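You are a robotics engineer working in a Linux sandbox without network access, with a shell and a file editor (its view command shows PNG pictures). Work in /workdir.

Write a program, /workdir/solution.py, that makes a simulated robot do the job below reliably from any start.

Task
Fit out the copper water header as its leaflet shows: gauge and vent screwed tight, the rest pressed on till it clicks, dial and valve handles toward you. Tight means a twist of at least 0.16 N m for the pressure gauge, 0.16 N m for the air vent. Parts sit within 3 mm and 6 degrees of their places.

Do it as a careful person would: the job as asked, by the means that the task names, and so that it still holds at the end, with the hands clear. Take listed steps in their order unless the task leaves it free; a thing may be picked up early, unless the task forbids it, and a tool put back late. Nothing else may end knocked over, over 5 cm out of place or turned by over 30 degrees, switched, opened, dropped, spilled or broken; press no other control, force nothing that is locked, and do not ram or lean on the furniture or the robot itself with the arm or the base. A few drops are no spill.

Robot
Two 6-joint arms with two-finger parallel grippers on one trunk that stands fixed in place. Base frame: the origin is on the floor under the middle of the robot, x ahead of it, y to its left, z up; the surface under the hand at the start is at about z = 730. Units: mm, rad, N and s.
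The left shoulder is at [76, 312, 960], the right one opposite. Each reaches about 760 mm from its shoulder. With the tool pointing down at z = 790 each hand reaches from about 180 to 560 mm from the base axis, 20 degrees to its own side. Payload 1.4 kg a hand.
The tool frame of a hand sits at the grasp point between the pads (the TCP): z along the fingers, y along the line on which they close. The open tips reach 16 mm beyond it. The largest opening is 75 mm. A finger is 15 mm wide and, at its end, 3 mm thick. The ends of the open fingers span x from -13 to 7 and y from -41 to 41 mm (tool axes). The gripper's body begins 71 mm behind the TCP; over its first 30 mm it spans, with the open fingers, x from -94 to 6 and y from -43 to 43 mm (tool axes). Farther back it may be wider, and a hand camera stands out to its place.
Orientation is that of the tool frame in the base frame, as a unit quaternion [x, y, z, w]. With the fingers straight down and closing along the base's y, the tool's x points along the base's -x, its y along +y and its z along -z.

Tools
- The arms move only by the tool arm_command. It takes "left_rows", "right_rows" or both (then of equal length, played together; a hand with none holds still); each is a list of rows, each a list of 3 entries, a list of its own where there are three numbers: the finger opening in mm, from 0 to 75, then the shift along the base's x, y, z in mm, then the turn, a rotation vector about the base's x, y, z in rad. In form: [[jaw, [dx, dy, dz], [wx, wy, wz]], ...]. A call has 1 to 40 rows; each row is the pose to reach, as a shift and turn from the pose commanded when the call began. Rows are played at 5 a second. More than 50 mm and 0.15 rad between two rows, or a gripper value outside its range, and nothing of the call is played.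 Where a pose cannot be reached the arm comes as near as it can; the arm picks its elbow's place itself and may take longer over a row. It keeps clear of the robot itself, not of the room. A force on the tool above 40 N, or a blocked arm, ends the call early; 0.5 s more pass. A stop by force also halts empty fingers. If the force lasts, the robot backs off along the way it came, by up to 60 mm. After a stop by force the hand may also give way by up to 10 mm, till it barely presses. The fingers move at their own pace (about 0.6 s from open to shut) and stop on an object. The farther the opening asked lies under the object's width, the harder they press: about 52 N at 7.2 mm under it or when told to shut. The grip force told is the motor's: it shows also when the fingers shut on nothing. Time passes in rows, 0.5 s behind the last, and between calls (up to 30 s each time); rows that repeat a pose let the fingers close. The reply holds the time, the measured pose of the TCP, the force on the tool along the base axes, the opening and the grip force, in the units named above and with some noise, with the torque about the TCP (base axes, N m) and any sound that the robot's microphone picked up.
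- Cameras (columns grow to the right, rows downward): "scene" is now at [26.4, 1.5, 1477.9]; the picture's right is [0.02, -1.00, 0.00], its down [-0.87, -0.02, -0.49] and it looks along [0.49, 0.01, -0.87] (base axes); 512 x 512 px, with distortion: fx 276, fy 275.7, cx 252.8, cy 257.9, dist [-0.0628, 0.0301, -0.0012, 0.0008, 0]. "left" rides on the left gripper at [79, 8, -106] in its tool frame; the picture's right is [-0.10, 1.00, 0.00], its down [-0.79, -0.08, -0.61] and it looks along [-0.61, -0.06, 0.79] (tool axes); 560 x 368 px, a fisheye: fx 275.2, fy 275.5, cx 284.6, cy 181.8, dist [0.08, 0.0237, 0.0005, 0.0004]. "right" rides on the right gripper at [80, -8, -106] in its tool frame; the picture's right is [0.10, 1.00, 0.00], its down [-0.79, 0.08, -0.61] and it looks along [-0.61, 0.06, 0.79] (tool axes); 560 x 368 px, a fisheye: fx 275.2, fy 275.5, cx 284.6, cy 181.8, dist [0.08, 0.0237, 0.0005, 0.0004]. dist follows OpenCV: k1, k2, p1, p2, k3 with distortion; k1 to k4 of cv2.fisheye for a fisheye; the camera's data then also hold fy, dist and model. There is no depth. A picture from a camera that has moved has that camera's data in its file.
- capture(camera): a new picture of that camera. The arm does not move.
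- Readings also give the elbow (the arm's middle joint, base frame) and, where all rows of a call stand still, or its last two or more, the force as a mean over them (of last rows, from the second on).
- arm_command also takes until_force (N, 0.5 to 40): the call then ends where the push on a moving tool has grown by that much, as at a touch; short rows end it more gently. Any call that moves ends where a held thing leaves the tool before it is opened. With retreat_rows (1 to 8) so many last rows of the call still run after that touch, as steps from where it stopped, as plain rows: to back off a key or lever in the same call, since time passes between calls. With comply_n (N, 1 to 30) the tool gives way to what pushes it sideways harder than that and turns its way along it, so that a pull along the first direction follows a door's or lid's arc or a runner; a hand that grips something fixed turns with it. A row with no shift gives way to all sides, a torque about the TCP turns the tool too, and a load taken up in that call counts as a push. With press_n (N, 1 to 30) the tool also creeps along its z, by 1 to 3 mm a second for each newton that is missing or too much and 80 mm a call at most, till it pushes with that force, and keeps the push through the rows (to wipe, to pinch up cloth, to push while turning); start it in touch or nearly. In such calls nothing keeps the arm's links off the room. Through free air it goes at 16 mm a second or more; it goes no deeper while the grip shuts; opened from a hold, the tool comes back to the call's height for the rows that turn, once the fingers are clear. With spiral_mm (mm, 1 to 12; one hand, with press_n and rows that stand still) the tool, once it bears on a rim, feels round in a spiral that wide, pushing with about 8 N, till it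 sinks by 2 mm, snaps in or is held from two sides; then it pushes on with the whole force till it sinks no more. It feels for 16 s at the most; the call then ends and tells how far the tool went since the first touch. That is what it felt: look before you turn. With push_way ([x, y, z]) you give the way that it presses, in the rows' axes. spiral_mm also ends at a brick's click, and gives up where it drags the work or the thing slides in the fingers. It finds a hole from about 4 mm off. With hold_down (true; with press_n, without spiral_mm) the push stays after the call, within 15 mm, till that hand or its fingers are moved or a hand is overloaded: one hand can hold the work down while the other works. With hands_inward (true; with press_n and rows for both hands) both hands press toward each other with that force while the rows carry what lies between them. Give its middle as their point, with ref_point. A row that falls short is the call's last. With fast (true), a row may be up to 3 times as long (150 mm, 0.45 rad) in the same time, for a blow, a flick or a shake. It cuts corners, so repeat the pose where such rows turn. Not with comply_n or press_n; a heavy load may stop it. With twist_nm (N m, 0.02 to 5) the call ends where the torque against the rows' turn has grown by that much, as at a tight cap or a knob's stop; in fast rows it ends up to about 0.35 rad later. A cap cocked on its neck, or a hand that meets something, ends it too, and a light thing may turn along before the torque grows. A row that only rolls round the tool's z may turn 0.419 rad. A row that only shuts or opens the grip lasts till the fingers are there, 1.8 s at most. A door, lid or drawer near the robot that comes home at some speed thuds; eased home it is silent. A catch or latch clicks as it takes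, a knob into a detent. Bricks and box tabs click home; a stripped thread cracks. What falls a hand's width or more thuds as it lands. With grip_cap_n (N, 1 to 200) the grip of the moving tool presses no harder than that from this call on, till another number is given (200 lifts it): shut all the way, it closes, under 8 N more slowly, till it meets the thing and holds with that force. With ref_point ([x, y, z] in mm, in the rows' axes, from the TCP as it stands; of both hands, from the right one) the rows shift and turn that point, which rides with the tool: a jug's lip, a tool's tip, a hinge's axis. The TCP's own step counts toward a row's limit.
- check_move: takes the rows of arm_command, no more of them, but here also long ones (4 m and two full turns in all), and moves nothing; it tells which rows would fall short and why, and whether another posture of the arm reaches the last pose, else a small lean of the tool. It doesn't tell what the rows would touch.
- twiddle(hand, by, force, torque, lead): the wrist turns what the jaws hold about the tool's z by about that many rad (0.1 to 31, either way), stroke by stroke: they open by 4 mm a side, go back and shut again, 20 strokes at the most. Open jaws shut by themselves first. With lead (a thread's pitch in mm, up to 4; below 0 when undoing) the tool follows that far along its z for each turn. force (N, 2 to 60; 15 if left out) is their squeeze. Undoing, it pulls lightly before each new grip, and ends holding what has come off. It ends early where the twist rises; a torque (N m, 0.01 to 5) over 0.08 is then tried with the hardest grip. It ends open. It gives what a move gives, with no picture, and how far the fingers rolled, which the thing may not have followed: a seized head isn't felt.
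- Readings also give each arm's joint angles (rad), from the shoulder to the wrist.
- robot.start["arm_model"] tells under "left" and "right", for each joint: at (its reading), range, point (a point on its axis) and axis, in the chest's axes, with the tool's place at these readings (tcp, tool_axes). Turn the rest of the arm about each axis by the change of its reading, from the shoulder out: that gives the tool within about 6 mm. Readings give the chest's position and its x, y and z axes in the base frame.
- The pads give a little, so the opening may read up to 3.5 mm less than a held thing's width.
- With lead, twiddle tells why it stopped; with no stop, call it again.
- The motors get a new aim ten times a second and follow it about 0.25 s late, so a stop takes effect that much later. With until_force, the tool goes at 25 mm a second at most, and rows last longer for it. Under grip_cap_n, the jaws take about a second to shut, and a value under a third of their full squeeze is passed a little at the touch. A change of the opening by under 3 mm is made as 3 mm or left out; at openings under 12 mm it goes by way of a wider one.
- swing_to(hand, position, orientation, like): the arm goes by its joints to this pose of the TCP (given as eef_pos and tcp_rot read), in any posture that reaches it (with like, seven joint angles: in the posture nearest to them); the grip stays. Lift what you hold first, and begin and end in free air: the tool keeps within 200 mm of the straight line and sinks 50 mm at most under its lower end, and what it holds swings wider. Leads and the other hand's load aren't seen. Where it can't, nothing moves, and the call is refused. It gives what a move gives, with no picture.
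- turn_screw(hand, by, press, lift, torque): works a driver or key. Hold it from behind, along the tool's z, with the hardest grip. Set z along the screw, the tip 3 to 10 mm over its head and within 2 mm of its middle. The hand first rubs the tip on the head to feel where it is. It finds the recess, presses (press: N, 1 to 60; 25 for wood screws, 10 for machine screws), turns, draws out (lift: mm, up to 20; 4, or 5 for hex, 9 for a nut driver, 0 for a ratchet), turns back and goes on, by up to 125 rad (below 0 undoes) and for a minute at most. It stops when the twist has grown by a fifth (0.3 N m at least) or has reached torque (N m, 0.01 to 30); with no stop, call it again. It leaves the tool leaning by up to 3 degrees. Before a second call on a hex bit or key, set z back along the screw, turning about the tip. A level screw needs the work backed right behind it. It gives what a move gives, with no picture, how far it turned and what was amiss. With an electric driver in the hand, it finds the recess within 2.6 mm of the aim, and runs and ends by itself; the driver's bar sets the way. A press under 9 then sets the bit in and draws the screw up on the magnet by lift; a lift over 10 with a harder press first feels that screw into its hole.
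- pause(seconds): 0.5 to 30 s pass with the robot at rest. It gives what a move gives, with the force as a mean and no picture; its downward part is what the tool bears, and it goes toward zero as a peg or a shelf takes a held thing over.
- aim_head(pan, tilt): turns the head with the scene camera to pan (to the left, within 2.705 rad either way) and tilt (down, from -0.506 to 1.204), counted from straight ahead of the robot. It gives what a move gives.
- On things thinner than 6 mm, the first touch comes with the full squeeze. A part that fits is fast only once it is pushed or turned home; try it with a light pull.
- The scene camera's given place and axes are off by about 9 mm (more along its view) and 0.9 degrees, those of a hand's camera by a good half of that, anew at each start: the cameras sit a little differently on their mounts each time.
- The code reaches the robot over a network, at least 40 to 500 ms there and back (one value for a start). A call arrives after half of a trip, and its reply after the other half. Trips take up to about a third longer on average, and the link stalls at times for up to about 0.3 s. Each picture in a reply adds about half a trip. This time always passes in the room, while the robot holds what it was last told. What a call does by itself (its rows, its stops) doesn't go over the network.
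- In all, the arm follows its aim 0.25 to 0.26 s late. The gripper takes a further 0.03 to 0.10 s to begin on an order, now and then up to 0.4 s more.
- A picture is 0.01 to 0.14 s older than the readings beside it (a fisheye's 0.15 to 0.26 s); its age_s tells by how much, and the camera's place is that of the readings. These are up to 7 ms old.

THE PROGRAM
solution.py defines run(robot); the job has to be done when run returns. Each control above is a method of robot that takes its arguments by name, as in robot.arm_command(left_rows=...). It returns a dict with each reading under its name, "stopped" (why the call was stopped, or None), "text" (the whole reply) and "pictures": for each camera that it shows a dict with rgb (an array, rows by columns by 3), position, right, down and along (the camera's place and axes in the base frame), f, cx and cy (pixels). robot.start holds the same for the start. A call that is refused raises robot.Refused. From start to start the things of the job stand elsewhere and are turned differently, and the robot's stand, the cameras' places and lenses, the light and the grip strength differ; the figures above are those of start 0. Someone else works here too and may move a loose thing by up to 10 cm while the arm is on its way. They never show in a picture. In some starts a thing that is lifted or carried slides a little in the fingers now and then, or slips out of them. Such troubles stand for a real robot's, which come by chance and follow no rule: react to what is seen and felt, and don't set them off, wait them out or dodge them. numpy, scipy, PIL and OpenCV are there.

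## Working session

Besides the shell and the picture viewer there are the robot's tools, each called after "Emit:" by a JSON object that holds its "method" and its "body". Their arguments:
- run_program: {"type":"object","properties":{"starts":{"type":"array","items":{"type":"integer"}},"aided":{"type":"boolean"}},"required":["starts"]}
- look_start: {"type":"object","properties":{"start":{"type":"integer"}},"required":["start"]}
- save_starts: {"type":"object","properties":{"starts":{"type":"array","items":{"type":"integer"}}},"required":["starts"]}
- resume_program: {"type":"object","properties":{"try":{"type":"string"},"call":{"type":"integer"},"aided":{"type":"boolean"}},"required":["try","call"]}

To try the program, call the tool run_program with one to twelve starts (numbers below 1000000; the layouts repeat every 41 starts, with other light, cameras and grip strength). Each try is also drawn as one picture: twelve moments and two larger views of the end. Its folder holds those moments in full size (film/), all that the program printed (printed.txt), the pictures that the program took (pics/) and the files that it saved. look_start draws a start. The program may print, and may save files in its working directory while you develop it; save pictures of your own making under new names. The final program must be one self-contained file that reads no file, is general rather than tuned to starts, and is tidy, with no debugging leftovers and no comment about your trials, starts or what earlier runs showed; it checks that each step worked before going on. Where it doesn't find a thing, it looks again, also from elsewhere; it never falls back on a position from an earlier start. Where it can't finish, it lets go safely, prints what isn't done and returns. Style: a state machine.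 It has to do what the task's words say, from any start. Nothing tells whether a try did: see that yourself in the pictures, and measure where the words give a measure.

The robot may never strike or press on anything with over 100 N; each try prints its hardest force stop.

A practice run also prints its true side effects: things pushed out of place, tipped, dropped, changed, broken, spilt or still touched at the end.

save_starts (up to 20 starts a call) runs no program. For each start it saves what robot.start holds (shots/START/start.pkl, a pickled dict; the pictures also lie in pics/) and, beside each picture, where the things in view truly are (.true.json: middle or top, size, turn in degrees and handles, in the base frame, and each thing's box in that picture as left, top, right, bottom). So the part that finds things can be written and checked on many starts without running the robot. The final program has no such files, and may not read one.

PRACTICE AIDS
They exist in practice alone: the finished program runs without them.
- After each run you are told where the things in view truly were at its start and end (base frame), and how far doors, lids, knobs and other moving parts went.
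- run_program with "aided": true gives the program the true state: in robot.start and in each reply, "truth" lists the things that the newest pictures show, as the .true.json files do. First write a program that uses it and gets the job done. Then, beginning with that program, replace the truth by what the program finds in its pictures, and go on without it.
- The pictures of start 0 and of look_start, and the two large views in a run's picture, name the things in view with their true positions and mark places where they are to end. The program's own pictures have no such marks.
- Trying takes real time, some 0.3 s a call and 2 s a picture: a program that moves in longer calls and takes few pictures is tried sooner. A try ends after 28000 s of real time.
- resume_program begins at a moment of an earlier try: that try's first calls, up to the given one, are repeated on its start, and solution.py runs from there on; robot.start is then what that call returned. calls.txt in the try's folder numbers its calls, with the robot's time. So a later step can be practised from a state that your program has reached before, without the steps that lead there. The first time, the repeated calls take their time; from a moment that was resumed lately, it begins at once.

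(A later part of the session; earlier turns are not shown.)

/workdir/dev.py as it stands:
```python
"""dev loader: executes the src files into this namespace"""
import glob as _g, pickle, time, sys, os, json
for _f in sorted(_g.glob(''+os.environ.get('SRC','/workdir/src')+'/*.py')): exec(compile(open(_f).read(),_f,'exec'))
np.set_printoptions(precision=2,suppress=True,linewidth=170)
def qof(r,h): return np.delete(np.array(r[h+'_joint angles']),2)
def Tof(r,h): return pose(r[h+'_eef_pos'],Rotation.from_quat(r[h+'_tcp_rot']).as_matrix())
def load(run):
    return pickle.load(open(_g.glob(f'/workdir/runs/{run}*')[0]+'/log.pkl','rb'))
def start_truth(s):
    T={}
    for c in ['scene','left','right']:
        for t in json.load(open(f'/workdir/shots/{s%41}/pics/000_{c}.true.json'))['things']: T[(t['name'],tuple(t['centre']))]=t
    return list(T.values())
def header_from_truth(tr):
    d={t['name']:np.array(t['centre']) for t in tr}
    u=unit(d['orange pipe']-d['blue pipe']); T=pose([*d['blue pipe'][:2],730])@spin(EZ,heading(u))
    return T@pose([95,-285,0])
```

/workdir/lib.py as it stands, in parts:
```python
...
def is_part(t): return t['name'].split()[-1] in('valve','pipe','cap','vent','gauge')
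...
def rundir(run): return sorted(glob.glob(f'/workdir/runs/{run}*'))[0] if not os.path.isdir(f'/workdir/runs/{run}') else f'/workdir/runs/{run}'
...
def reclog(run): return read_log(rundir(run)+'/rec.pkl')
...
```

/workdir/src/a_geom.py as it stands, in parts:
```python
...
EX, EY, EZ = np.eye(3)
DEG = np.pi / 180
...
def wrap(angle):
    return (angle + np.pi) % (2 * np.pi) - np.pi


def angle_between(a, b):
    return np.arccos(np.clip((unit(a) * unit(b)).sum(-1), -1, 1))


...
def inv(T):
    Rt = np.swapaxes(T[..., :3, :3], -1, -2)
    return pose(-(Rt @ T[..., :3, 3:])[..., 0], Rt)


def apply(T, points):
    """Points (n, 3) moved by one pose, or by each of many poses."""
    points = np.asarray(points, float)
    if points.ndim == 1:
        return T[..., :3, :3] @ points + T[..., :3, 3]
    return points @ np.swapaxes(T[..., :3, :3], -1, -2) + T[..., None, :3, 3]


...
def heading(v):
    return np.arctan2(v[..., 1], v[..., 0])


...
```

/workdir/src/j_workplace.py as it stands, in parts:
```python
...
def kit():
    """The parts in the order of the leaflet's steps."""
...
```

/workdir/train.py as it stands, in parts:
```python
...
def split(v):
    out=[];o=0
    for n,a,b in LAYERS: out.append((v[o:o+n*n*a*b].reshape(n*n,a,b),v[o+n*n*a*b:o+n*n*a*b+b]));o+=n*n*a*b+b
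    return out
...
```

View /workdir/runs/034_start30/film.png

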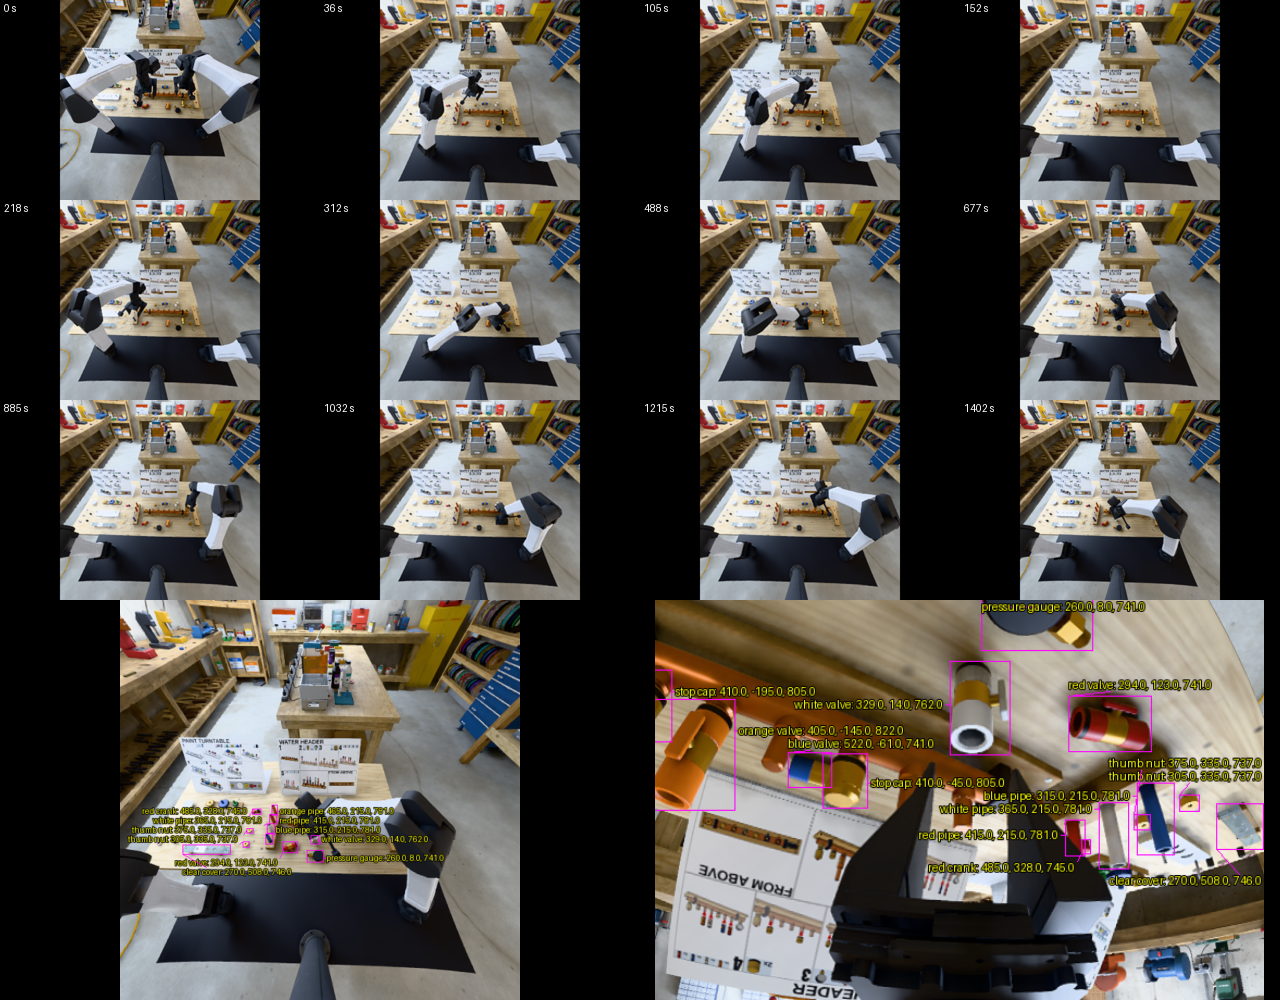

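```bash
cd /workdir && cat > t/ev.py <<'EOF'
"""errors against the truth, look by look: ev.py RUN [from to]"""
from lib import *
run=rundir(sys.argv[1]);st=int(run.split('start')[1]);L=reclog(sys.argv[1]);lo,hi=(int(sys.argv[2]),int(sys.argv[3])) if len(sys.argv)>2 else (0,99999)
H=header_from_truth(start_truth(st));P=kit();state='';cur=None;truth=None
def err(d,i,truth,D):
    p=P[i];T=D@d['pose'];c=[]
    for t in truth:
        if is_part(t) and t['name'] in p.name:
            mid=[5,0,32] if p.kind.name=='valve' else [0,0,t['size'][2]/2]
            e=apply(T,mid)-np.array(t['centre']);tl=angle_between(T[:3,2],EZ)/DEG
            c.append((np.linalg.norm(e),'%s tilt %.1f/%.1f'%(e,tl,t['tilt'])+('' if p.kind.round else ' yaw %.1f'%(wrap(heading(T[:3,1])-t['yaw']*DEG)/DEG))+' foot %.0f'%(t['foot_top_z'][0]-730)))
    return min(c)[1] if c else '-'
if __name__=='__main__':
  for e in L:
    if 'mark' in e: state=e['mark'];cur=e['job']['part']
    if e.get('call')=='capture': truth=e['reply'].get('truth') or []
    if 'view' in e and lo<=e['n']<=hi:
        S=e['world'];D=H@inv(S['header']);h=S['hands'][e['side']];s='%d %s %s %s sure %.2f'%(e['n'],state,e.get('caller'),e['side'][0],e['sure'])
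        if cur and state not in('SURVEY',):
            d=S['parts'][cur[1]];s+=' '+d['name']+(' held %.2f '%h['rest']['sure'] if h['part'] is not None else ' ')+(err(d,cur[1],truth,D) if d['pose'] is not None else 'LOST')
        print(s)
EOF
./py t/ev.py 034 | cut -c1-150 | awk 'NR>10' | head -150; ./py lv.py 034 3 1 96 112 154 167 521 548 668 683 695
```

```text
28 SEEK look_at l sure 0.93 white pipe LOST
30 SEEK look_at l sure 0.90 white pipe LOST
32 SEEK look_at l sure 0.83 white pipe LOST
34 SEEK look_at l sure 0.95 white pipe LOST
36 SEEK look_at l sure 0.90 white pipe LOST
39 SEEK look_at r sure 0.83 white pipe LOST
41 SEEK look_at r sure 0.91 white pipe LOST
43 SEEK look_at r sure 0.93 white pipe LOST
45 SEEK look_at r sure 0.82 white pipe LOST
47 SEEK look_at r sure 0.76 white pipe LOST
50 SEEK look_at l sure 0.95 white pipe LOST
52 SEEK look_at l sure 0.91 white pipe LOST
54 SEEK look_at l sure 0.85 white pipe LOST
56 SEEK look_at l sure 0.93 white pipe LOST
58 SEEK look_at l sure 0.82 white pipe LOST
61 SEEK look_at r sure 0.88 white pipe LOST
63 SEEK look_at r sure 0.87 white pipe LOST
65 SEEK look_at r sure 0.90 white pipe LOST
67 SEEK look_at r sure 0.84 white pipe LOST
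69 SEEK look_at r sure 0.89 white pipe LOST
73 SEEK look_at l sure 0.95 white pipe LOST
75 SEEK look_at l sure 0.89 white pipe LOST
77 SEEK look_at l sure 0.86 white pipe LOST
79 SEEK look_at l sure 0.91 white pipe LOST
81 SEEK look_at l sure 0.84 white pipe LOST
84 SEEK look_at r sure 0.92 white pipe LOST
86 SEEK look_at r sure 0.90 white pipe LOST
88 SEEK look_at r sure 0.87 white pipe LOST
90 SEEK look_at r sure 0.87 white pipe LOST
92 SEEK look_at r sure 0.88 white pipe LOST
94 PICK come_round r sure 0.62 pressure gauge [ 0.02 -0.03 -0.9 ] tilt 90.9/90.0 yaw 0.4 foot 0
96 PICK come_round r sure 0.50 pressure gauge LOST
100 SEEK look_at r sure 0.94 pressure gauge LOST
102 SEEK look_at r sure 0.87 pressure gauge LOST
104 SEEK look_at r sure 0.83 white valve LOST
106 SEEK look_at r sure 0.85 white valve LOST
110 PICK come_round l sure 0.63 pressure gauge [ 0.07 -0.26 -0.53] tilt 90.3/90.0 yaw 0.9 foot 0
112 PICK come_round l sure 0.47 pressure gauge LOST
119 SEEK look_at r sure 0.94 pressure gauge LOST
121 SEEK look_at r sure 0.85 pressure gauge LOST
125 PICK come_round l sure 0.67 pressure gauge [0.22 0.79 0.1 ] tilt 89.7/90.0 yaw 1.5 foot 0
128 PICK come_round l sure 0.59 pressure gauge [ 0.41  0.79 -0.03] tilt 89.5/90.0 yaw 1.3 foot 0
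136 PICK pick l sure 0.93 pressure gauge held 0.59 [0.19 0.86 0.29] tilt 90.8/90.0 yaw 0.1 foot 27
138 CARRY carry l sure 0.90 pressure gauge held 0.66 [-0.07  0.25 -0.28] tilt 89.8/89.0 yaw 0.4 foot 27
144 PUT_DOWN bring l sure 0.77 pressure gauge held 0.53 [ 0.17 -0.42 -1.19] tilt 89.9/89.0 yaw 0.9 foot 5
149 PUT_DOWN let_go l sure 0.80 pressure gauge [ 0.24  0.49 -0.19] tilt 91.3/90.0 yaw 0.6 foot 0
154 PICK come_round r sure 0.70 pressure gauge LOST
158 SEEK look_at r sure 0.94 pressure gauge LOST
162 SEEK look_at l sure 0.89 pressure gauge LOST
167 PICK come_round r sure 0.67 pressure gauge LOST
171 SEEK look_at r sure 0.93 pressure gauge LOST
175 SEEK look_at l sure 0.90 pressure gauge LOST
177 PICK come_round l sure 0.82 pressure gauge [ 0.22  0.02 -0.34] tilt 91.1/90.0 yaw 0.9 foot 0
180 PICK come_round l sure 0.79 pressure gauge [ 0.31  0.11 -0.64] tilt 91.0/90.0 yaw 1.1 foot 0
188 PICK pick l sure 0.86 pressure gauge held 0.65 [-0.43  0.82 -0.36] tilt 90.5/90.0 yaw 1.0 foot 28
190 CARRY carry l sure 0.88 pressure gauge held 0.53 [-0.2   0.76 -0.45] tilt 90.1/90.0 yaw 1.0 foot 28
195 PUT_DOWN bring l sure 0.75 pressure gauge held 0.47 [ 0.51  0.75 -0.64] tilt 90.8/90.0 yaw 1.0 foot 4
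198 PUT_DOWN bring l sure 0.72 pressure gauge held 0.46 [ 0.2   0.55 -0.73] tilt 89.8/89.0 yaw 0.8 foot 4
203 PUT_DOWN let_go l sure 0.82 pressure gauge [ 0.58  0.93 -0.6 ] tilt 91.7/90.0 yaw 0.2 foot 0
208 PICK come_round r sure 0.69 pressure gauge LOST
212 SEEK look_at r sure 0.93 pressure gauge LOST
217 SEEK look_at l sure 0.87 pressure gauge LOST
222 PICK come_round r sure 0.68 pressure gauge LOST
226 SEEK look_at r sure 0.92 pressure gauge LOST
231 SEEK look_at l sure 0.90 pressure gauge LOST
235 PICK come_round r sure 0.74 air vent [-0.67 -0.24 -0.04] tilt 90.0/90.0 foot 0
237 PICK come_round r sure 0.73 air vent [-1.17 -0.45 -0.01] tilt 90.4/90.0 foot 0
244 PICK pick r sure 0.73 air vent held 0.63 [-2.05 -0.39 -0.18] tilt 91.7/90.0 foot 28
246 CARRY carry r sure 0.69 air vent held 0.69 [ 0.07 -1.97  0.73] tilt 89.8/88.0 foot 27
252 PUT_DOWN bring r sure 0.69 air vent held 0.66 [ 0.22 -2.14  0.48] tilt 89.7/88.0 foot 2
257 PUT_DOWN let_go r sure 0.83 air vent [-0.58 -2.08  0.85] tilt 90.9/90.0 foot -7
259 PICK come_round r sure 0.86 air vent [-0.6  -0.62  0.52] tilt 90.8/90.0 foot -7
261 PICK come_round r sure 0.78 air vent [-0.58 -0.45  0.76] tilt 90.7/90.0 foot -7
267 PICK pick r sure 0.81 air vent held 0.61 [-0.98  0.12  0.58] tilt 90.2/89.0 foot 18
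269 CARRY carry r sure 0.74 air vent held 0.38 [-0.05 -0.05 -0.5 ] tilt 1.6/2.0 foot 23
275 PUT_DOWN bring r sure 0.61 air vent held 0.37 [-0.64  0.28 -0.39] tilt 0.2/0.0 foot 3
280 PUT_DOWN let_go r sure 0.72 air vent [-0.28 -0.15 -0.93] tilt 0.9/0.0 foot 0
282 PICK come_round r sure 0.89 air vent [ 0.59 -0.4  -0.05] tilt 0.6/0.0 foot 0
284 PICK come_round r sure 0.79 air vent [ 0.82 -0.5   0.38] tilt 0.5/0.0 foot 0
290 PICK pick r sure 0.82 air vent held 0.63 [-0.07  0.04  0.28] tilt 0.7/0.0 foot 27
292 CARRY carry r sure 0.88 air vent held 0.65 [-1.47 -0.04 -0.33] tilt 0.4/0.0 foot 86
298 SET_ON bring r sure 0.88 air vent held 0.73 [-1.52 -0.49 -0.34] tilt 0.1/0.0 foot 69
304 SET_ON bring r sure 0.86 air vent held 0.75 [-1.11  0.22 -0.28] tilt 0.2/0.0 foot 68
309 SET_ON set_on r sure 0.87 air vent held 0.71 [-0.8  -0.34 -1.28] tilt 0.3/0.0 foot 61
313 SET_ON let_go r sure 0.83 air vent [-0.92 -0.51 -0.63] tilt 0.3/0.0 foot 61
315 SCREW come_round r sure 0.74 air vent [-0.13  0.38 -0.27] tilt 0.4/0.0 foot 61
317 SCREW come_round r sure 0.77 air vent [ 0.51 -0.39  0.78] tilt 0.2/0.0 foot 61
331 SCREW screw r sure 0.67 air vent [-0.28  0.35  0.97] tilt 0.3/0.0 foot 60
339 SCREW screw r sure 0.74 air vent [ 0.26 -0.35  1.27] tilt 0.3/0.0 foot 59
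348 SCREW screw r sure 0.67 air vent [-0.14  0.3   0.47] tilt 0.4/0.0 foot 59
356 SCREW screw r sure 0.67 air vent [ 0.3  -0.34  0.72] tilt 0.3/0.0 foot 58
366 SCREW screw r sure 0.62 air vent [-0.14  0.29  0.93] tilt 0.4/0.0 foot 57
378 SCREW screw r sure 0.70 air vent [ 0.24 -0.3   1.2 ] tilt 0.4/0.0 foot 56
386 SCREW screw r sure 0.73 air vent [-0.17  0.31  0.5 ] tilt 0.4/0.0 foot 56
416 SCREW let_go r sure 0.84 air vent [-0.18  0.28  1.12] tilt 2.2/0.0 foot 55
418 PICK come_round r sure 0.81 outer stop cap [ 0.92 -0.43 -0.11] tilt 1.0/0.0 foot 0
422 PICK come_round r sure 0.78 outer stop cap [ 0.89 -0.39 -0.04] tilt 0.7/0.0 foot 0
429 PICK pick r sure 0.76 outer stop cap held 0.64 [0.23 0.13 0.23] tilt 0.2/0.0 foot 29
431 CARRY carry r sure 0.91 outer stop cap held 0.65 [-0.95 -0.45 -0.67] tilt 0.4/1.0 foot 103
437 SET_ON bring r sure 0.84 outer stop cap held 0.62 [-0.6  -0.43 -0.84] tilt 0.5/1.0 foot 86
443 SET_ON bring r sure 0.85 outer stop cap held 0.65 [-0.67 -0.13 -0.5 ] tilt 0.1/0.0 foot 86
447 SET_ON set_on r sure 0.87 outer stop cap held 0.57 [-0.67 -0.16 -0.63] tilt 0.7/1.0 foot 74
455 PRESS press r sure 0.81 outer stop cap held 0.60 [ 0.33  0.03 -0.84] tilt 1.1/1.0 foot 60
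459 PRESS let_go r sure 0.89 outer stop cap [-0.08 -0.27 -0.71] tilt 1.4/0.0 foot 60
461 PICK come_round r sure 0.87 inner stop cap [-0.97 -0.31  0.08] tilt 1.7/0.0 foot 0
463 PICK come_round r sure 0.84 inner stop cap [-1.3   0.06  0.17] tilt 2.0/0.0 foot 0
469 PICK pick r sure 0.76 inner stop cap held 0.79 [-0.65  0.64 -0.05] tilt 2.0/0.0 foot 30
471 CARRY carry r sure 0.85 inner stop cap held 0.55 [-1.22 -0.28 -0.21] tilt 0.8/2.0 foot 102
477 SET_ON bring r sure 0.78 inner stop cap held 0.59 [-0.84 -0.75  0.29] tilt 0.0/1.0 foot 85
481 SET_ON set_on r sure 0.84 inner stop cap held 0.47 [-0.44 -1.    0.54] tilt 0.2/2.0 foot 74
489 PRESS press r sure 0.79 inner stop cap held 0.49 [-0.41 -0.4  -0.08] tilt 0.2/1.0 foot 60
493 PRESS let_go r sure 0.78 inner stop cap [-0.46 -0.49 -0.41] tilt 0.6/0.0 foot 60
495 PICK come_round r sure 0.81 orange valve [-0.22  0.59 -0.84] tilt 89.8/90.0 yaw 0.6 foot -7
497 PICK come_round r sure 0.77 orange valve [-0.02  0.42 -0.96] tilt 89.8/90.0 yaw 0.6 foot -7
502 PICK pick r sure 0.65 orange valve held 0.81 [-0.41  0.48 -0.98] tilt 89.5/90.0 yaw 2.1 foot 21
504 CARRY carry r sure 0.72 orange valve held 0.70 [-0.23 -0.18  0.33] tilt 89.8/89.0 yaw -1.0 foot 19
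508 PUT_DOWN bring r sure 0.70 orange valve held 0.71 [-0.36 -0.44  0.87] tilt 89.3/89.0 yaw -0.1 foot -5
513 PUT_DOWN let_go r sure 0.85 orange valve [-0.81 -0.29 -0.19] tilt 90.4/90.0 yaw -1.2 foot -7
518 PICK come_round l sure 0.79 orange valve [-0.17 -0.6  -0.45] tilt 88.5/90.0 yaw 4.1 foot -7
521 PICK come_round l sure 0.70 orange valve LOST
527 SEEK look_at r sure 0.80 orange valve LOST
529 SEEK look_at r sure 0.85 orange valve LOST
531 PICK come_round r sure 0.84 orange valve [-0.89 -0.48  0.33] tilt 90.3/90.0 yaw -1.0 foot -7
533 PICK come_round r sure 0.88 orange valve [-0.8  -0.47  0.22] tilt 90.5/90.0 yaw -1.3 foot -7
537 PICK pick r sure 0.76 orange valve held 0.88 [-0.63 -0.62  0.25] tilt 90.8/90.0 yaw -3.4 foot 17
539 CARRY carry r sure 0.63 orange valve held 0.65 [-0.07 -0.33 -0.6 ] tilt 1.3/1.0 yaw 3.1 foot 22
543 PUT_DOWN bring r sure 0.55 orange valve held 0.66 [ 0.    0.17 -0.42] tilt 0.1/1.0 yaw 2.8 foot 4
548 PUT_DOWN let_go r sure 0.74 orange valve [ 0.01 -0.03 -0.61] tilt 0.5/0.0 yaw 3.2 foot 0
552 SEEK look_at l sure 0.93 red pipe LOST
554 SEEK look_at l sure 0.91 red pipe LOST
558 PICK come_round r sure 0.82 orange valve [-0.17  0.44 -0.53] tilt 0.3/0.0 yaw 1.6 foot 0
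561 PICK come_round r sure 0.77 orange valve [-0.33  0.61 -0.47] tilt 0.2/0.0 yaw 1.2 foot 0
567 PICK pick r sure 0.85 orange valve held 0.51 [-0.55  0.38 -0.4 ] tilt 0.6/1.0 yaw -2.5 foot 27
569 CARRY carry r sure 0.68 orange valve held 0.50 [-0.61 -1.06 -0.05] tilt 0.5/1.0 yaw -2.1 foot 103
574 SET_ON bring r sure 0.76 orange valve held 0.52 [-0.99 -1.16 -0.01] tilt 0.6/0.0 yaw -1.6 foot 84
578 SET_ON set_on r sure 0.78 orange valve held 0.71 [ 2.7   3.09 -4.87] tilt 2.7/0.0 yaw -0.7 foot 75
586 PRESS press r sure 0.74 orange valve held 0.68 [ 2.73  3.12 -4.96] tilt 2.5/0.0 yaw -0.3 foot 60
590 PRESS let_go r sure 0.70 orange valve [ 2.15  2.44 -4.76] tilt 0.4/0.0 yaw -0.4 foot 60
592 PICK come_round r sure 0.66 orange valve [ 1.77  2.26 -4.34] tilt 0.2/0.0 yaw -0.6 foot 60
595 PICK come_round r sure 0.69 orange valve [ 1.66  2.05 -4.22] tilt 0.5/0.0 yaw -0.5 foot 60
599 PRESS press r sure 0.74 orange valve held 0.55 [ 1.62  1.97 -3.86] tilt 0.5/0.0 yaw 0.3 foot 60
603 PRESS let_go r sure 0.67 orange valve [ 1.55  1.78 -3.4 ] tilt 1.3/0.0 yaw -0.0 foot 60
605 PICK come_round r sure 0.71 orange valve [ 0.97  1.15 -2.48] tilt 1.2/0.0 yaw -3.5 foot 60
607 PICK come_round r sure 0.70 orange valve [ 0.83  1.01 -1.89] tilt 1.1/0.0 yaw -3.9 foot 60
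612 PRESS press r sure 0.76 orange valve held 0.63 [ 0.97  1.13 -1.57] tilt 0.9/1.0 yaw -4.6 foot 60
614 PRESS press r sure 0.81 orange valve held 0.55 [ 1.1   1.02 -1.96] tilt 1.1/1.0 yaw -5.6 foot 60
618 PRESS let_go r sure 0.68 orange valve [ 0.99  0.95 -1.87] tilt 2.3/1.0 yaw -4.7 foot 60
620 PICK come_round r sure 0.71 white valve [ 0.54 -0.82 -0.62] tilt 91.4/90.0 yaw -3.6 foot -7
623 PICK come_round r sure 0.69 white valve [ 0.58 -0.74 -0.74] tilt 91.6/90.0 yaw -4.4 foot -7
631 PICK pick r sure 0.82 white valve held 0.62 [ 0.43 -0.62 -0.68] tilt 91.8/90.0 yaw -5.3 foot 22
```

View /workdir/v/a.png

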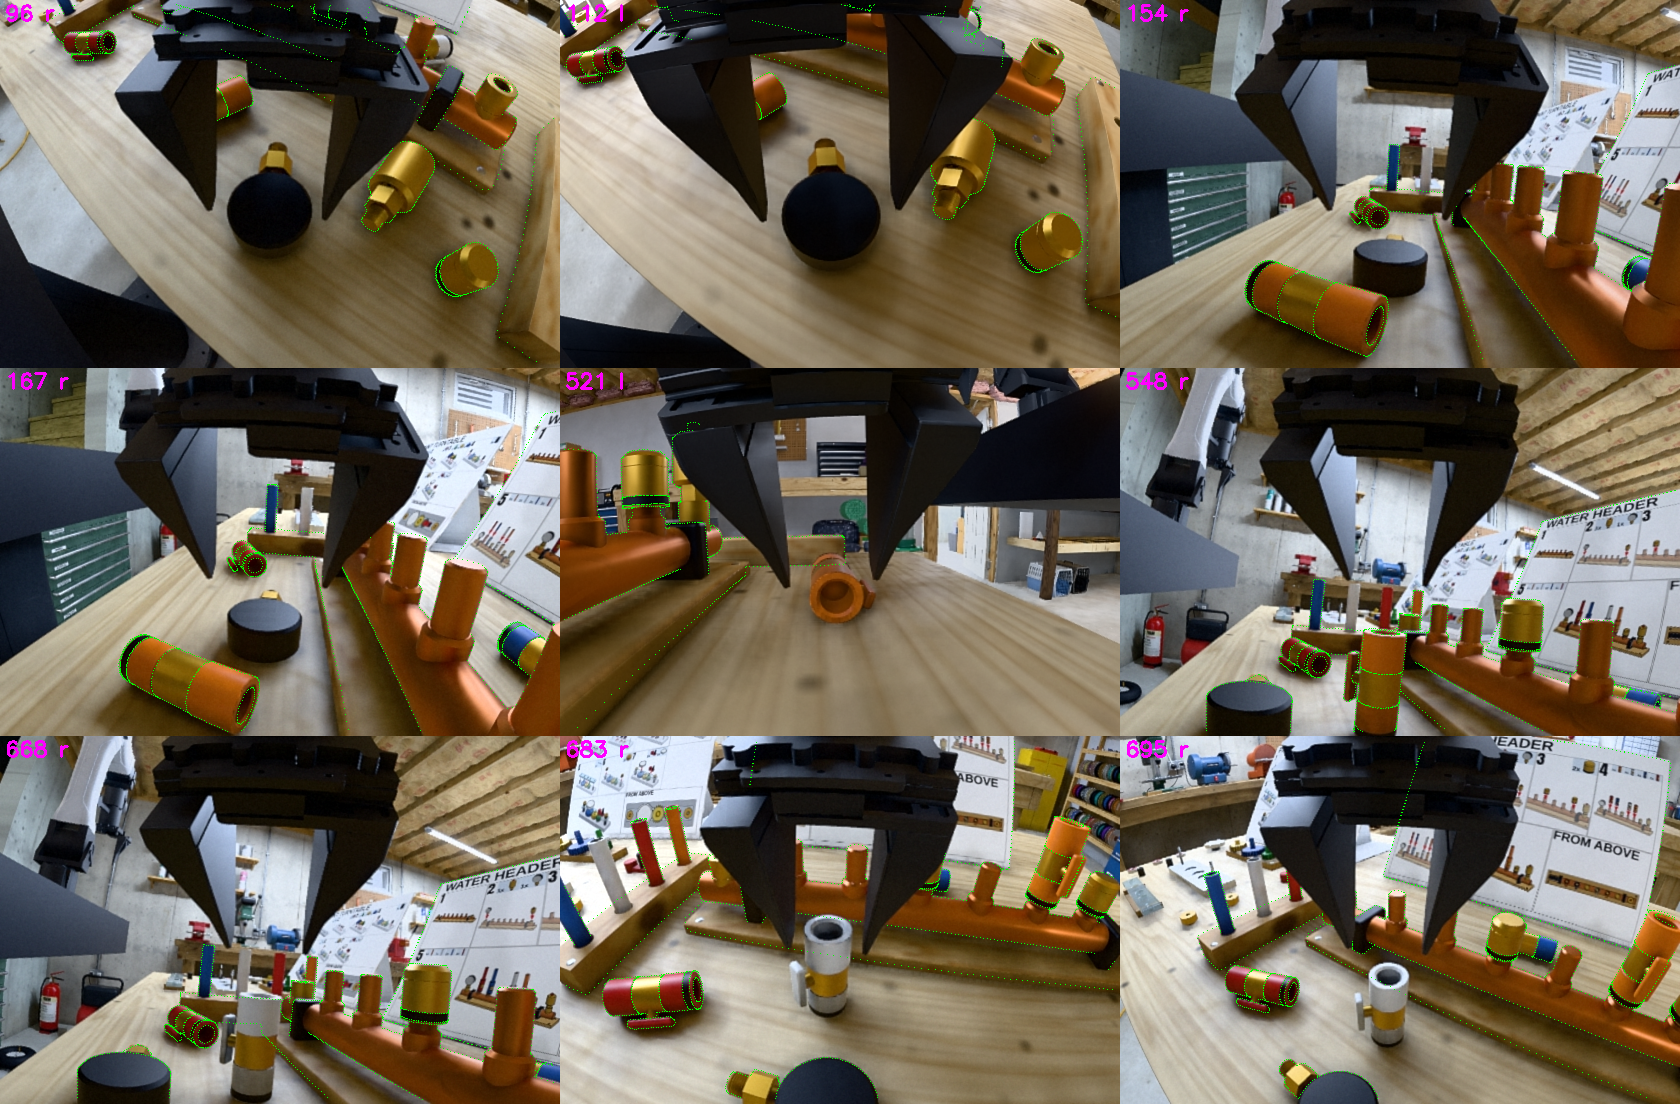

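```bash
cd /workdir && cp v/a.png v/b.png; ./py lv.py 034 3 1 96 112 154 167 521 548 668 683 695 p r; cp v/a.png v/c.png; cat mklab.py train.py exp.py lab.py
```

```text
"""label maps (c1,c2,frac) for the pictures of fitted runs -> data/NAME.npy (H,W,6 uint8)"""
from lib import *
import glob
SETS=[[i] for i in range(11)]+[[COPPER],[WHITE],[OTHER,WOOD],[OTHER,PAPER],list(range(11)),[OTHER,WOOD,PAPER],[OTHER,ROBOT],[OTHER,WOOD,PAPER,ROBOT],[OTHER,WOOD,PAPER,BRASS,RED,BLUE,WHITE,BLACK,BORE]]
OW,OP,ANY,BG,ODARK,NONKIT,NEIGH=range(13,20)
KIT=Shape([box((-124,-16),(388,422),(0,18),NEIGH),box((46,104),(382,413),(0,34),NEIGH),box((-170,150),(455,830),(0,66),NEIGH),Block([[x,y,z] for x,z in((190,0),(338,270),(400,0)) for y in(365,800)],OP)])
BENCH=Shape([box((-218,190),(-346,864),(-1,0),WOOD),box((-228,520),(-356,880),(-40,-1),OW)])
FOOT=Shape([Block([[x,y,z] for x,z in((-3,0),(145,269),(150,269),(200,0)) for y in(-213,213)],BG)])
PL=Shape([box((-110,160),(-445,445),(780,868),ODARK)])
def labels(rgb,v,scene,H,lf,arms=(),hand=False):
    base=list(scene)+[Thing(BENCH,H),Thing(KIT,H),Thing(PL,np.eye(4))]
    inner=Thing(Shape([Block([[x+d,y,z] for x,z in((1,5),(142,261)) for y in(-207,207) for d in(0,1)],PAPER)]),lf@pose([-4,0,0]))
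    sc=base+[inner,Thing(FOOT,lf)]
    px,depth,m,idx=v.render(sc);m=m.astype(np.int16);hs=hsv_shares(rgb);hsv=cv2.cvtColor(cv2.GaussianBlur(rgb,(0,0),1),cv2.COLOR_RGB2HSV)
    bg=np.where(cv2.dilate(hs[...,WOOD],np.ones((5,5)))>.3,OW,OTHER);bg=np.where(hsv[...,2]<70,ODARK,bg)
    def fill(m,bg,wood): m=np.where(m<0,bg,m);return np.where((m==OP)&wood,BG,m)
    wood=hs[...,WOOD]>.2
    e=(cv2.dilate(m,np.ones((3,3)))!=cv2.erode(m,np.ones((3,3))))&(cv2.dilate(((m>=ROBOT)&(m<13)).astype(np.uint8),np.ones((3,3)))>0)
    out=np.zeros(m.shape+(3,),np.uint8);out[...,0]=out[...,1]=fill(m,bg,wood);out[...,2]=255
    k=np.arange(13);sub=np.stack([(k+.5)/13-.5,((k*5)%13+.5)/13-.5],1);P=px[e]
    ms=v.cast(sc,v.rays((P[:,None]+sub).reshape(-1,2)))[1].reshape(len(P),13);ms=fill(ms,bg[e][:,None],wood[e][:,None])
    cnt=(ms[...,None]==np.arange(20)).sum(1);o=np.argsort(-cnt,1)[:,:2];c=np.take_along_axis(cnt,o,1)
    out[e]=np.column_stack([o,255*c[:,0]/c.sum(1)])
    def put(mask,c): out[mask]=(c,c,255)
    for side,q in arms:
        F=links(side,q);B=[(F[-1],hand_balls(75))]*(not(hand==side))+[(F[i],b) for i,b in LINK_BALLS.items()]+[(F[0],np.array([[0,0,z,62.] for z in(-80,-30,20)])),(F[1],np.array([[0,0,65,50.]]))]
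        R=v.rays(px[::2,::2]);hit=np.zeros(R.shape[:2],bool)
        for T,b in B:
            for c,r in zip(apply(T,b[:,:3])-v.eye,b[:,3]+14):
                if c@c>r*r+900: hit|=(R@c>np.sqrt(c@c-r*r))&(depth[::2,::2]>np.linalg.norm(c)-r)
        hit=np.repeat(np.repeat(hit,2,0),2,1)&(m!=ROBOT);kit=(m>ROBOT)&(m<13);put(hit&kit,ANY);put(hit&~kit,NONKIT)
    if hand:
        band=np.zeros(m.shape,bool);band[262:,55:510]=1;fing=(m==ROBOT);dark=(hsv[...,2]<75)&((hsv[...,1]<110)|(hsv[...,2]<30))
        d=(dark&band|fing).astype(np.uint8);d[325:,200:370]=1;n,lab=cv2.connectedComponents(cv2.morphologyEx(d,cv2.MORPH_CLOSE,np.ones((5,5))));body=(lab==lab[350,280])&band
        near=(cv2.dilate(body.astype(np.uint8),np.ones((15,15)))>0)&band&~fing;put(near,ANY)
        core=np.zeros(m.shape,bool);core[262:,150:420]=1;put((cv2.erode(body.astype(np.uint8),np.ones((3,3)))>0)&core&~fing,ROBOT)
    return out
PAL2=np.vstack([PAL,[[255,150,90],[0,255,255]],[[140,125,100],[140,150,140],[255,0,255],[120,170,120],[60,0,80],[0,80,80],[0,160,160]]]).astype(np.uint8)
def show(d): return np.hstack([d[...,:3],PAL2[d[...,3]]])
if __name__=='__main__':
  os.makedirs('data',exist_ok=True)
  for run in sys.argv[1:]:
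    F=pickle.load(open(f'runs/{run}/fit.pkl','rb'));L=load(run);H=F['H'];scene=[Thing(HEADER,H),Thing(TIMBER,H)]+[Thing(shape_of(n),T) for n,T in zip(F['names'],F['poses'])];ims=[]
    for i,(p,C,err) in enumerate(zip(L['pics'],F['cams'],F['err'])):
        if err>.55: continue
        v=Cam(p,C);h=p['cam']
        if h!='scene': v.riders=[Thing(finger_shape(p['state'][h+'_grip_width']),inv(MS[h,F['st']]))]
        d=np.dstack([p['rgb'],labels(p['rgb'],v,scene,H,F['leaf'],[(s,qof(p['state'],s)) for s in SIGN],h!='scene' and h)]);np.save(f'data/{run}_{i}.npy',d)
        if i%8==1: ims.append(show(d)[100:468] if h=='scene' else show(d)[::-1,::-1])
    montage(ims[:4],1,'l',False)
"""train.py MINUTES LR PROCS [init.pkl] out.pkl : hogwild training of the U-Net"""
from mklab import *
from scipy.linalg.blas import sgemm
import multiprocessing as mp
f32=np.float32;C=96;SET=np.zeros((20,11),f32)
for i,s in enumerate(SETS): SET[i,s]=1
sizes=[(n*n*a*b,b) for n,a,b in LAYERS];NP=sum(a+b for a,b in sizes)
def split(v):
    out=[];o=0
    for n,a,b in LAYERS: out.append((v[o:o+n*n*a*b].reshape(n*n,a,b),v[o+n*n*a*b:o+n*n*a*b+b]));o+=n*n*a*b+b
    return out
def conv(x,W,b):
    h,w,c=x.shape;n=len(W)
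    if n==1: return (x.reshape(-1,c)@W[0]+b).reshape(h,w,-1),x
    if n==4: x=x.reshape(h//2,2,w//2,2,c).transpose(0,2,1,3,4).reshape(-1,4*c);return (x@W.reshape(4*c,-1)+b).reshape(h//2,w//2,-1),x
    p=np.zeros((h+3,w+2,c),f32);p[1:h+1,1:w+1]=x;p=p.reshape(-1,c);M=h*(w+2);y=np.empty((M,len(b)),f32);y[:]=b
    for k in range(9): o=k//3*(w+2)+k%3;sgemm(1,W[k].T,p[o:o+M].T,1,y.T,overwrite_c=1)
    return y.reshape(h,w+2,-1)[:,:w],p
def back(d,W,p,gW,gb,need=True):
    h,w,c=d.shape;n=len(W)
    if n!=9:
        d=d.reshape(-1,c);gb+=np.ones(len(d),f32)@d;gW+=(p.reshape(len(d),-1).T@d).reshape(gW.shape);e=d@W.reshape(-1,c).T
        return e.reshape(h,w,-1) if n==1 else e.reshape(h,w,2,2,-1).transpose(0,2,1,3,4).reshape(2*h,2*w,-1)
    D=np.zeros((h,w+2,c),f32);D[:,:w]=d;D=D.reshape(-1,c);M=len(D);gb+=np.ones(M,f32)@D;e=np.zeros_like(p) if need else None
    for k in range(9):
        o=k//3*(w+2)+k%3;gW[k]+=p[o:o+M].T@D
        if need: sgemm(1,W[k].T,D.T,1,e[o:o+M].T,trans_a=1,overwrite_c=1)
    if need: return e.reshape(h+3,w+2,-1)[1:h+1,1:w+1]
def up(x): return x.repeat(2,0).repeat(2,1)
def dn(d): d=d[::2]+d[1::2];return d[:,::2]+d[:,1::2]
def step(P,G,x,lab,wt):
    A=[];K=[]
    for i,(W,b) in enumerate(P):
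        if i in(8,9,10): x=up(x)+A[{8:4,9:2,10:0}[i]]
        y,p=conv(x,W,b);x=np.maximum(y,0) if i<11 else y;A.append(x);K.append(p)
    z=np.ascontiguousarray(x.reshape(-1,11).T);e=np.exp(z-z.max(0));e+=1e-20;p=e/e.sum(0);l=lab.reshape(-1,3);f=l[:,2]/f32(255);wt=wt.ravel()
    a=p*SET.T[:,l[:,0]];sa=a.sum(0)+1e-20;d=p-a*(f/sa);loss=-f*np.log(sa);k=np.flatnonzero(f<1)
    a=p[:,k]*SET.T[:,l[k,1]];sa=a.sum(0)+1e-20;d[:,k]-=a*((1-f[k])/sa);loss[k]-=(1-f[k])*np.log(sa)-(1-f[k])*np.log(1-f[k])-f[k]*np.log(f[k])
    d=np.ascontiguousarray((d*wt).T).reshape(x.shape);S={}
    for i in range(11,-1,-1):
        if i in S: d=d+S[i]
        if i<11: d=d*(A[i]>0)
        d=back(d,P[i][0],K[i],*G[i],i>0)
        if i in(8,9,10): S[{8:4,9:2,10:0}[i]]=d;d=dn(d)
    return loss@wt
def index(files):
    cache='data/index.pkl';I=pickle.load(open(cache,'rb')) if os.path.exists(cache) else {};rng=np.random.default_rng(0)
    for f in files:
        if f not in I:
            m=np.load(f)[...,3];I[f]={}
            for c in range(13):
                q=np.argwhere(m==c)
                if len(q)>8: I[f][c]=(len(q),q[rng.integers(len(q),size=24)].astype(np.int16))
    pickle.dump(I,open(cache,'wb'));return I
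CW=np.array([.1,.1,.08,.1,.1,.17,.1,.06,.05,.08,.03,.06,.02]);CW/=CW.sum()
def work(rank,buf,minutes,lr,files,I,out):
    rng=np.random.default_rng(rank+int(time.time()));v=np.frombuffer(buf,f32);P=split(v);g=np.zeros(NP,f32);G=split(g);m=0*g;s=0*g;t0=time.time();n=0;L=[];last=t0;ema=v.copy()
    pool={c:[f for f in files if c in I[f]] for c in range(13)};cum={c:np.cumsum([I[f][c][0]**.25 for f in pool[c]]) for c in pool}
    border=np.zeros((C,C),f32);border[6:-6,6:-6]=1/C**2/8;ker=np.ones((5,5),np.uint8)
    while (u:=(time.time()-t0)/60/minutes)<1:
        g[:]=0;l=0
        for _ in range(8):
            c=rng.choice(13,p=CW)
            if not pool[c]: c=BRASS
            f=pool[c][np.searchsorted(cum[c],rng.random()*cum[c][-1])];D=np.load(f,mmap_mode='r');q=I[f][c][1][rng.integers(24)]+rng.integers(-34,35,2)-C//2
            q=np.clip(q,-8,np.array(D.shape[:2])-C+8);lo=np.maximum(-q,0);hi=np.maximum(q+C-D.shape[:2],0);d=np.array(D[q[0]+lo[0]:q[0]+C,q[1]+lo[1]:q[1]+C])
            if lo.any() or hi.any(): d=np.pad(d,((lo[0],hi[0]),(lo[1],hi[1]),(0,0)),'edge')
            d=np.rot90(d,rng.integers(4));d=d[::-1] if rng.random()<.5 else d;x=d[...,:3].astype(f32)/255;lab=np.ascontiguousarray(d[...,3:])
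            if rng.random()<.85:
                if rng.random()<.3: x=cv2.GaussianBlur(x,(0,0),rng.uniform(.4,.9))
                grey=x@np.full((3,3),1/3,f32);x=np.maximum(grey+(x-grey)*f32(np.exp(rng.normal()*.08)),0)
                x=(x*2)**f32(np.exp(rng.normal()*.1))*np.exp(rng.normal()*.18+rng.normal()*.04*np.array([1,0,-1.3])+rng.normal(size=3)*.02).astype(f32)/2
                if rng.random()<.4: x=x+rng.standard_normal(x.shape,f32)*f32(rng.uniform(.003,.022))
            kit=np.where((lab[...,0]>=ROBOT)&(lab[...,0]<13),lab[...,0],0).astype(np.uint8);edge=cv2.dilate(kit,ker)!=cv2.erode(kit,ker)
            l+=step(P,G,features(np.clip(x,0,1)*255),lab,border*(1+2*edge+(kit>ROBOT)).astype(f32))
        n+=1;L.append(l);nrm=np.linalg.norm(g);avg=nrm if n==1 else .98*avg+.02*min(nrm,2*avg);g*=min(1,2*avg/nrm)
        m+=.1*(g-m);s+=.005*(g*g-s);a=lr*min(n/150,1)*min(1,(1-u)/.7+.01);v-=f32(a)*(m/(np.sqrt(s/(1-.995**n))+1e-8)+.01*v)
        if rank==0 and time.time()-last>120: print(n,'%.2f %.4f'%(u,np.mean(L)),flush=True);L=[];last=time.time();pickle.dump(v.copy(),open(out,'wb'))
def export(v,path='src/z_weights.py'):
    b=b''
    for W,bias in split(v): sc=(np.abs(W).max((0,1))/90+1e-9).astype(f32);b+=sc.tobytes()+bias.astype(f32).tobytes()+np.rint(W/sc).astype(np.int8).tobytes()
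    t=base64.b85encode(zlib.compress(b,9)).decode()
    open(path,'w').write('# The weights of material_shares: for each layer its scales, its biases and its 8-bit steps.\nWEIGHTS = """\n'+'\n'.join(t[i:i+118] for i in range(0,len(t),118))+'\n"""\n')
if __name__=='__main__':
    minutes,lr,procs=float(sys.argv[1]),float(sys.argv[2]),int(sys.argv[3]);out=sys.argv[-1]
    files=[f for f in sorted(glob.glob('data/*.npy')) if not os.environ.get('HOLD') or os.environ['HOLD'] not in f];I=index(files);buf=mp.RawArray('f',NP);v=np.frombuffer(buf,f32);rng=np.random.default_rng(0)
    if len(sys.argv)>5: v[:]=pickle.load(open(sys.argv[4],'rb'))
    else:
        for i,(W,b) in enumerate(split(v)): W[:]=rng.normal(size=W.shape)*np.sqrt((2 if i<8 else 1)/W.shape[0]/W.shape[1]);b[:]=.02
    print(NP,len(files),flush=True);ps=[mp.Process(target=work,args=(r,buf,minutes,lr,files,I,out)) for r in range(procs)]
    for p in ps: p.start()
    for p in ps: p.join()
    pickle.dump(v.copy(),open(out,'wb'))
import sys;sys.path.insert(0,'/workdir')
import train,pickle;train.export(pickle.load(open(sys.argv[1],'rb')))
"""fit cameras and parts of a collect run -> fit.pkl"""
from lib import *
def main(run):
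    st=int(run.split('start')[1]);L=load(run);tr0=start_truth(st);H=header_from_truth(tr0);tr=[t for t in tr0 if is_part(t)]
    hdr=Thing(HEADER,H,np.zeros((6,6)));tim=Thing(TIMBER,H)
    parts=[Thing(shape_of(t['name']),part_poses(t)[0] if len(part_poses(t)) else pose(t['centre']),np.zeros((6,6))) for t in tr]
    base=[hdr]+[p for p,t in zip(parts,tr) if t['tilt']==0]
    pics=L['pics'];V=[];t0=time.time()
    def coarse(v,scene,sp,rounds=7):
        C=v.pose
        def sc(P,k): Mi=C@inv(P);return sum(v.match(t.shape,Mi@t.pose,7,[6,4,4,2,2,2,2][k]) for t in scene)
        v.pose,val=search(sc,C,v.centre,sp,120,rounds,8);v._votes={};return val
    for p in pics:
        h=p['cam'];S=hsv_shares(p['rgb']).astype(np.float16)
        if h=='scene': v=RawView(p,S,stated_pose(p),spread_of(6,.7*DEG))
        else:
            M=MS[h,st];v=RawView(p,S,forward(h,qof(p['state'],h))@M,None,inv(M)[:3,3]);v.q=inverse(h,Tof(p['state'],h))[0]
            v.pose=Tof(p['state'],h)@M
            v.riders=[Thing(finger_shape(p['state'][h+'_grip_width']),inv(M))]
            m=(v.render([])[3]>=0).astype(np.uint8);m[275:,100:460]=1;v.mask=cv2.dilate(m,np.ones((7,7)))
        v.shares=S.astype(np.float32);v.val=coarse(v,base,v.spread if h=='scene' else spread_of(4,2.5*DEG));v.shares=None;v.h=h;v.p=p;V.append(v)
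    def armfit(scale):
        for h in SIGN:
            vs=[v for v in V if v.h==h];a=Arm(h);P0=np.linalg.inv(a.spread[:12,:12]);P0[:3,:3]=np.eye(3)/9
            for it in range(8):
                A=P0.copy();b=-P0@a.error[:12]
                for v in vs:
                    T=a.tool(v.q);J=a.slope(v.q)[:,:12]/scale[:,None];r=difference(v.pose@inv(MS[h,st]),T,T[:3,3])/scale
                    w=1/(1+(r@r)/(6 if it>2 else 60))**2*np.clip(v.val/1500,.02,1);A+=w*J.T@J;b+=w*J.T@r;v.res=np.linalg.norm(r)
                a.error[:12]+=np.linalg.solve(A,b)
            for v in vs: v.model=a.tool(v.q)@MS[h,st]
    armfit(np.r_[[3]*3,[1.2*DEG]*3])
    HV=[v for v in V if v.h!='scene']
    for rep in range(2):
        for v in HV:
            v.pose=v.model;v.spread=spread_of(2,.8*DEG)
            refine([v],base+[tim],[v],(5,4,3,2) if rep==0 else (3,2,2))
        armfit(np.r_[[1.2]*3,[.4*DEG]*3])
    for v in HV:
        if v.res>5: v.pose=v.model
    # lying parts
    cand={}
    for p,t in zip(parts,tr):
        if t['tilt']==0: continue
        k=t['name'].split()[-1];c=np.array(t['centre']);mid=np.array([5,0,32] if k=='valve' else [0,0,t['size'][2]/2])
        a,r,s=grid(circle(90),circle(8) if k=='vent' else circle(36),[1,-1] if t['tilt']!=90 else [1])
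        cand[p]=[pose(c)@spin(EZ,a)@spin(EY,np.pi/2+s*(t['tilt']-90)*DEG)@spin(EZ,r)@pose(-mid),0,t]
        T=cand[p][0];low=apply(T,p.shape.surface(5)[0])[...,2].min(1);cand[p][0]=T[(low>727.5)&((low<733)|(t['tilt']!=90))]
    for v in HV:
        v.shares=hsv_shares(v.p['rgb']);v.shares[v.mask>0]=np.eye(13)[ROBOT]
        for p,c in cand.items():
            if v.lens.inside(v.pixels(np.array(c[2]['centre'],float)),10) and np.linalg.norm(c[2]['centre']-v.eye)<420: c[1]=c[1]+v.match(p.shape,c[0],4,1)
        v.shares=None;v._votes={}
    for p,c in cand.items(): p.pose=c[0][np.argmax(c[1])]
    lf=Thing(LEAFLET,leaf(st,H));scene=[hdr]+parts+[tim,lf];exp=[p.pose for p in parts]
    for p,t in zip(parts,tr): p.spread=spread_of([.5,.5,.2],[.01,.01,.02]) if t['tilt']==0 else spread_of(.7,6*DEG)
    for rep,reach in enumerate((4,3,2,2)):
        for p,e in zip(parts,exp): refine([v for v in HV if v.lens.inside(v.pixels(p.centre))],scene,[p],(reach,reach),[e]) if any(v.lens.inside(v.pixels(p.centre)) for v in HV) else 0
        for v in V:
            if v.h!='scene': v.spread=spread_of(1.5,.5*DEG)
            refine([v],scene,[v],(reach,2),[v.pose if v.h=='scene' else v.model]);o,w=v.last;v.err=np.median(np.abs(o[w>.3])) if (w>.3).sum()>20 else 9;v.n=(w>.3).sum()
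        armfit(np.r_[[1.2]*3,[.4*DEG]*3])
    print(run,'%.0fs'%(time.time()-t0),'err',np.array([v.err for v in V]),'res',np.array([v.res for v in HV]).round(0),flush=True)
    pickle.dump(dict(cams=[v.pose for v in V],err=[v.err for v in V],names=[t['name'] for t in tr],poses=[p.pose for p in parts],H=H,st=st),open(f'runs/{run}/fit.pkl','wb'))
    montage([overlay(v.p['rgb'],v,scene,1) for v in HV[::3]][:9],3,'l'+run)
for r in sys.argv[1:]: main(r)
```

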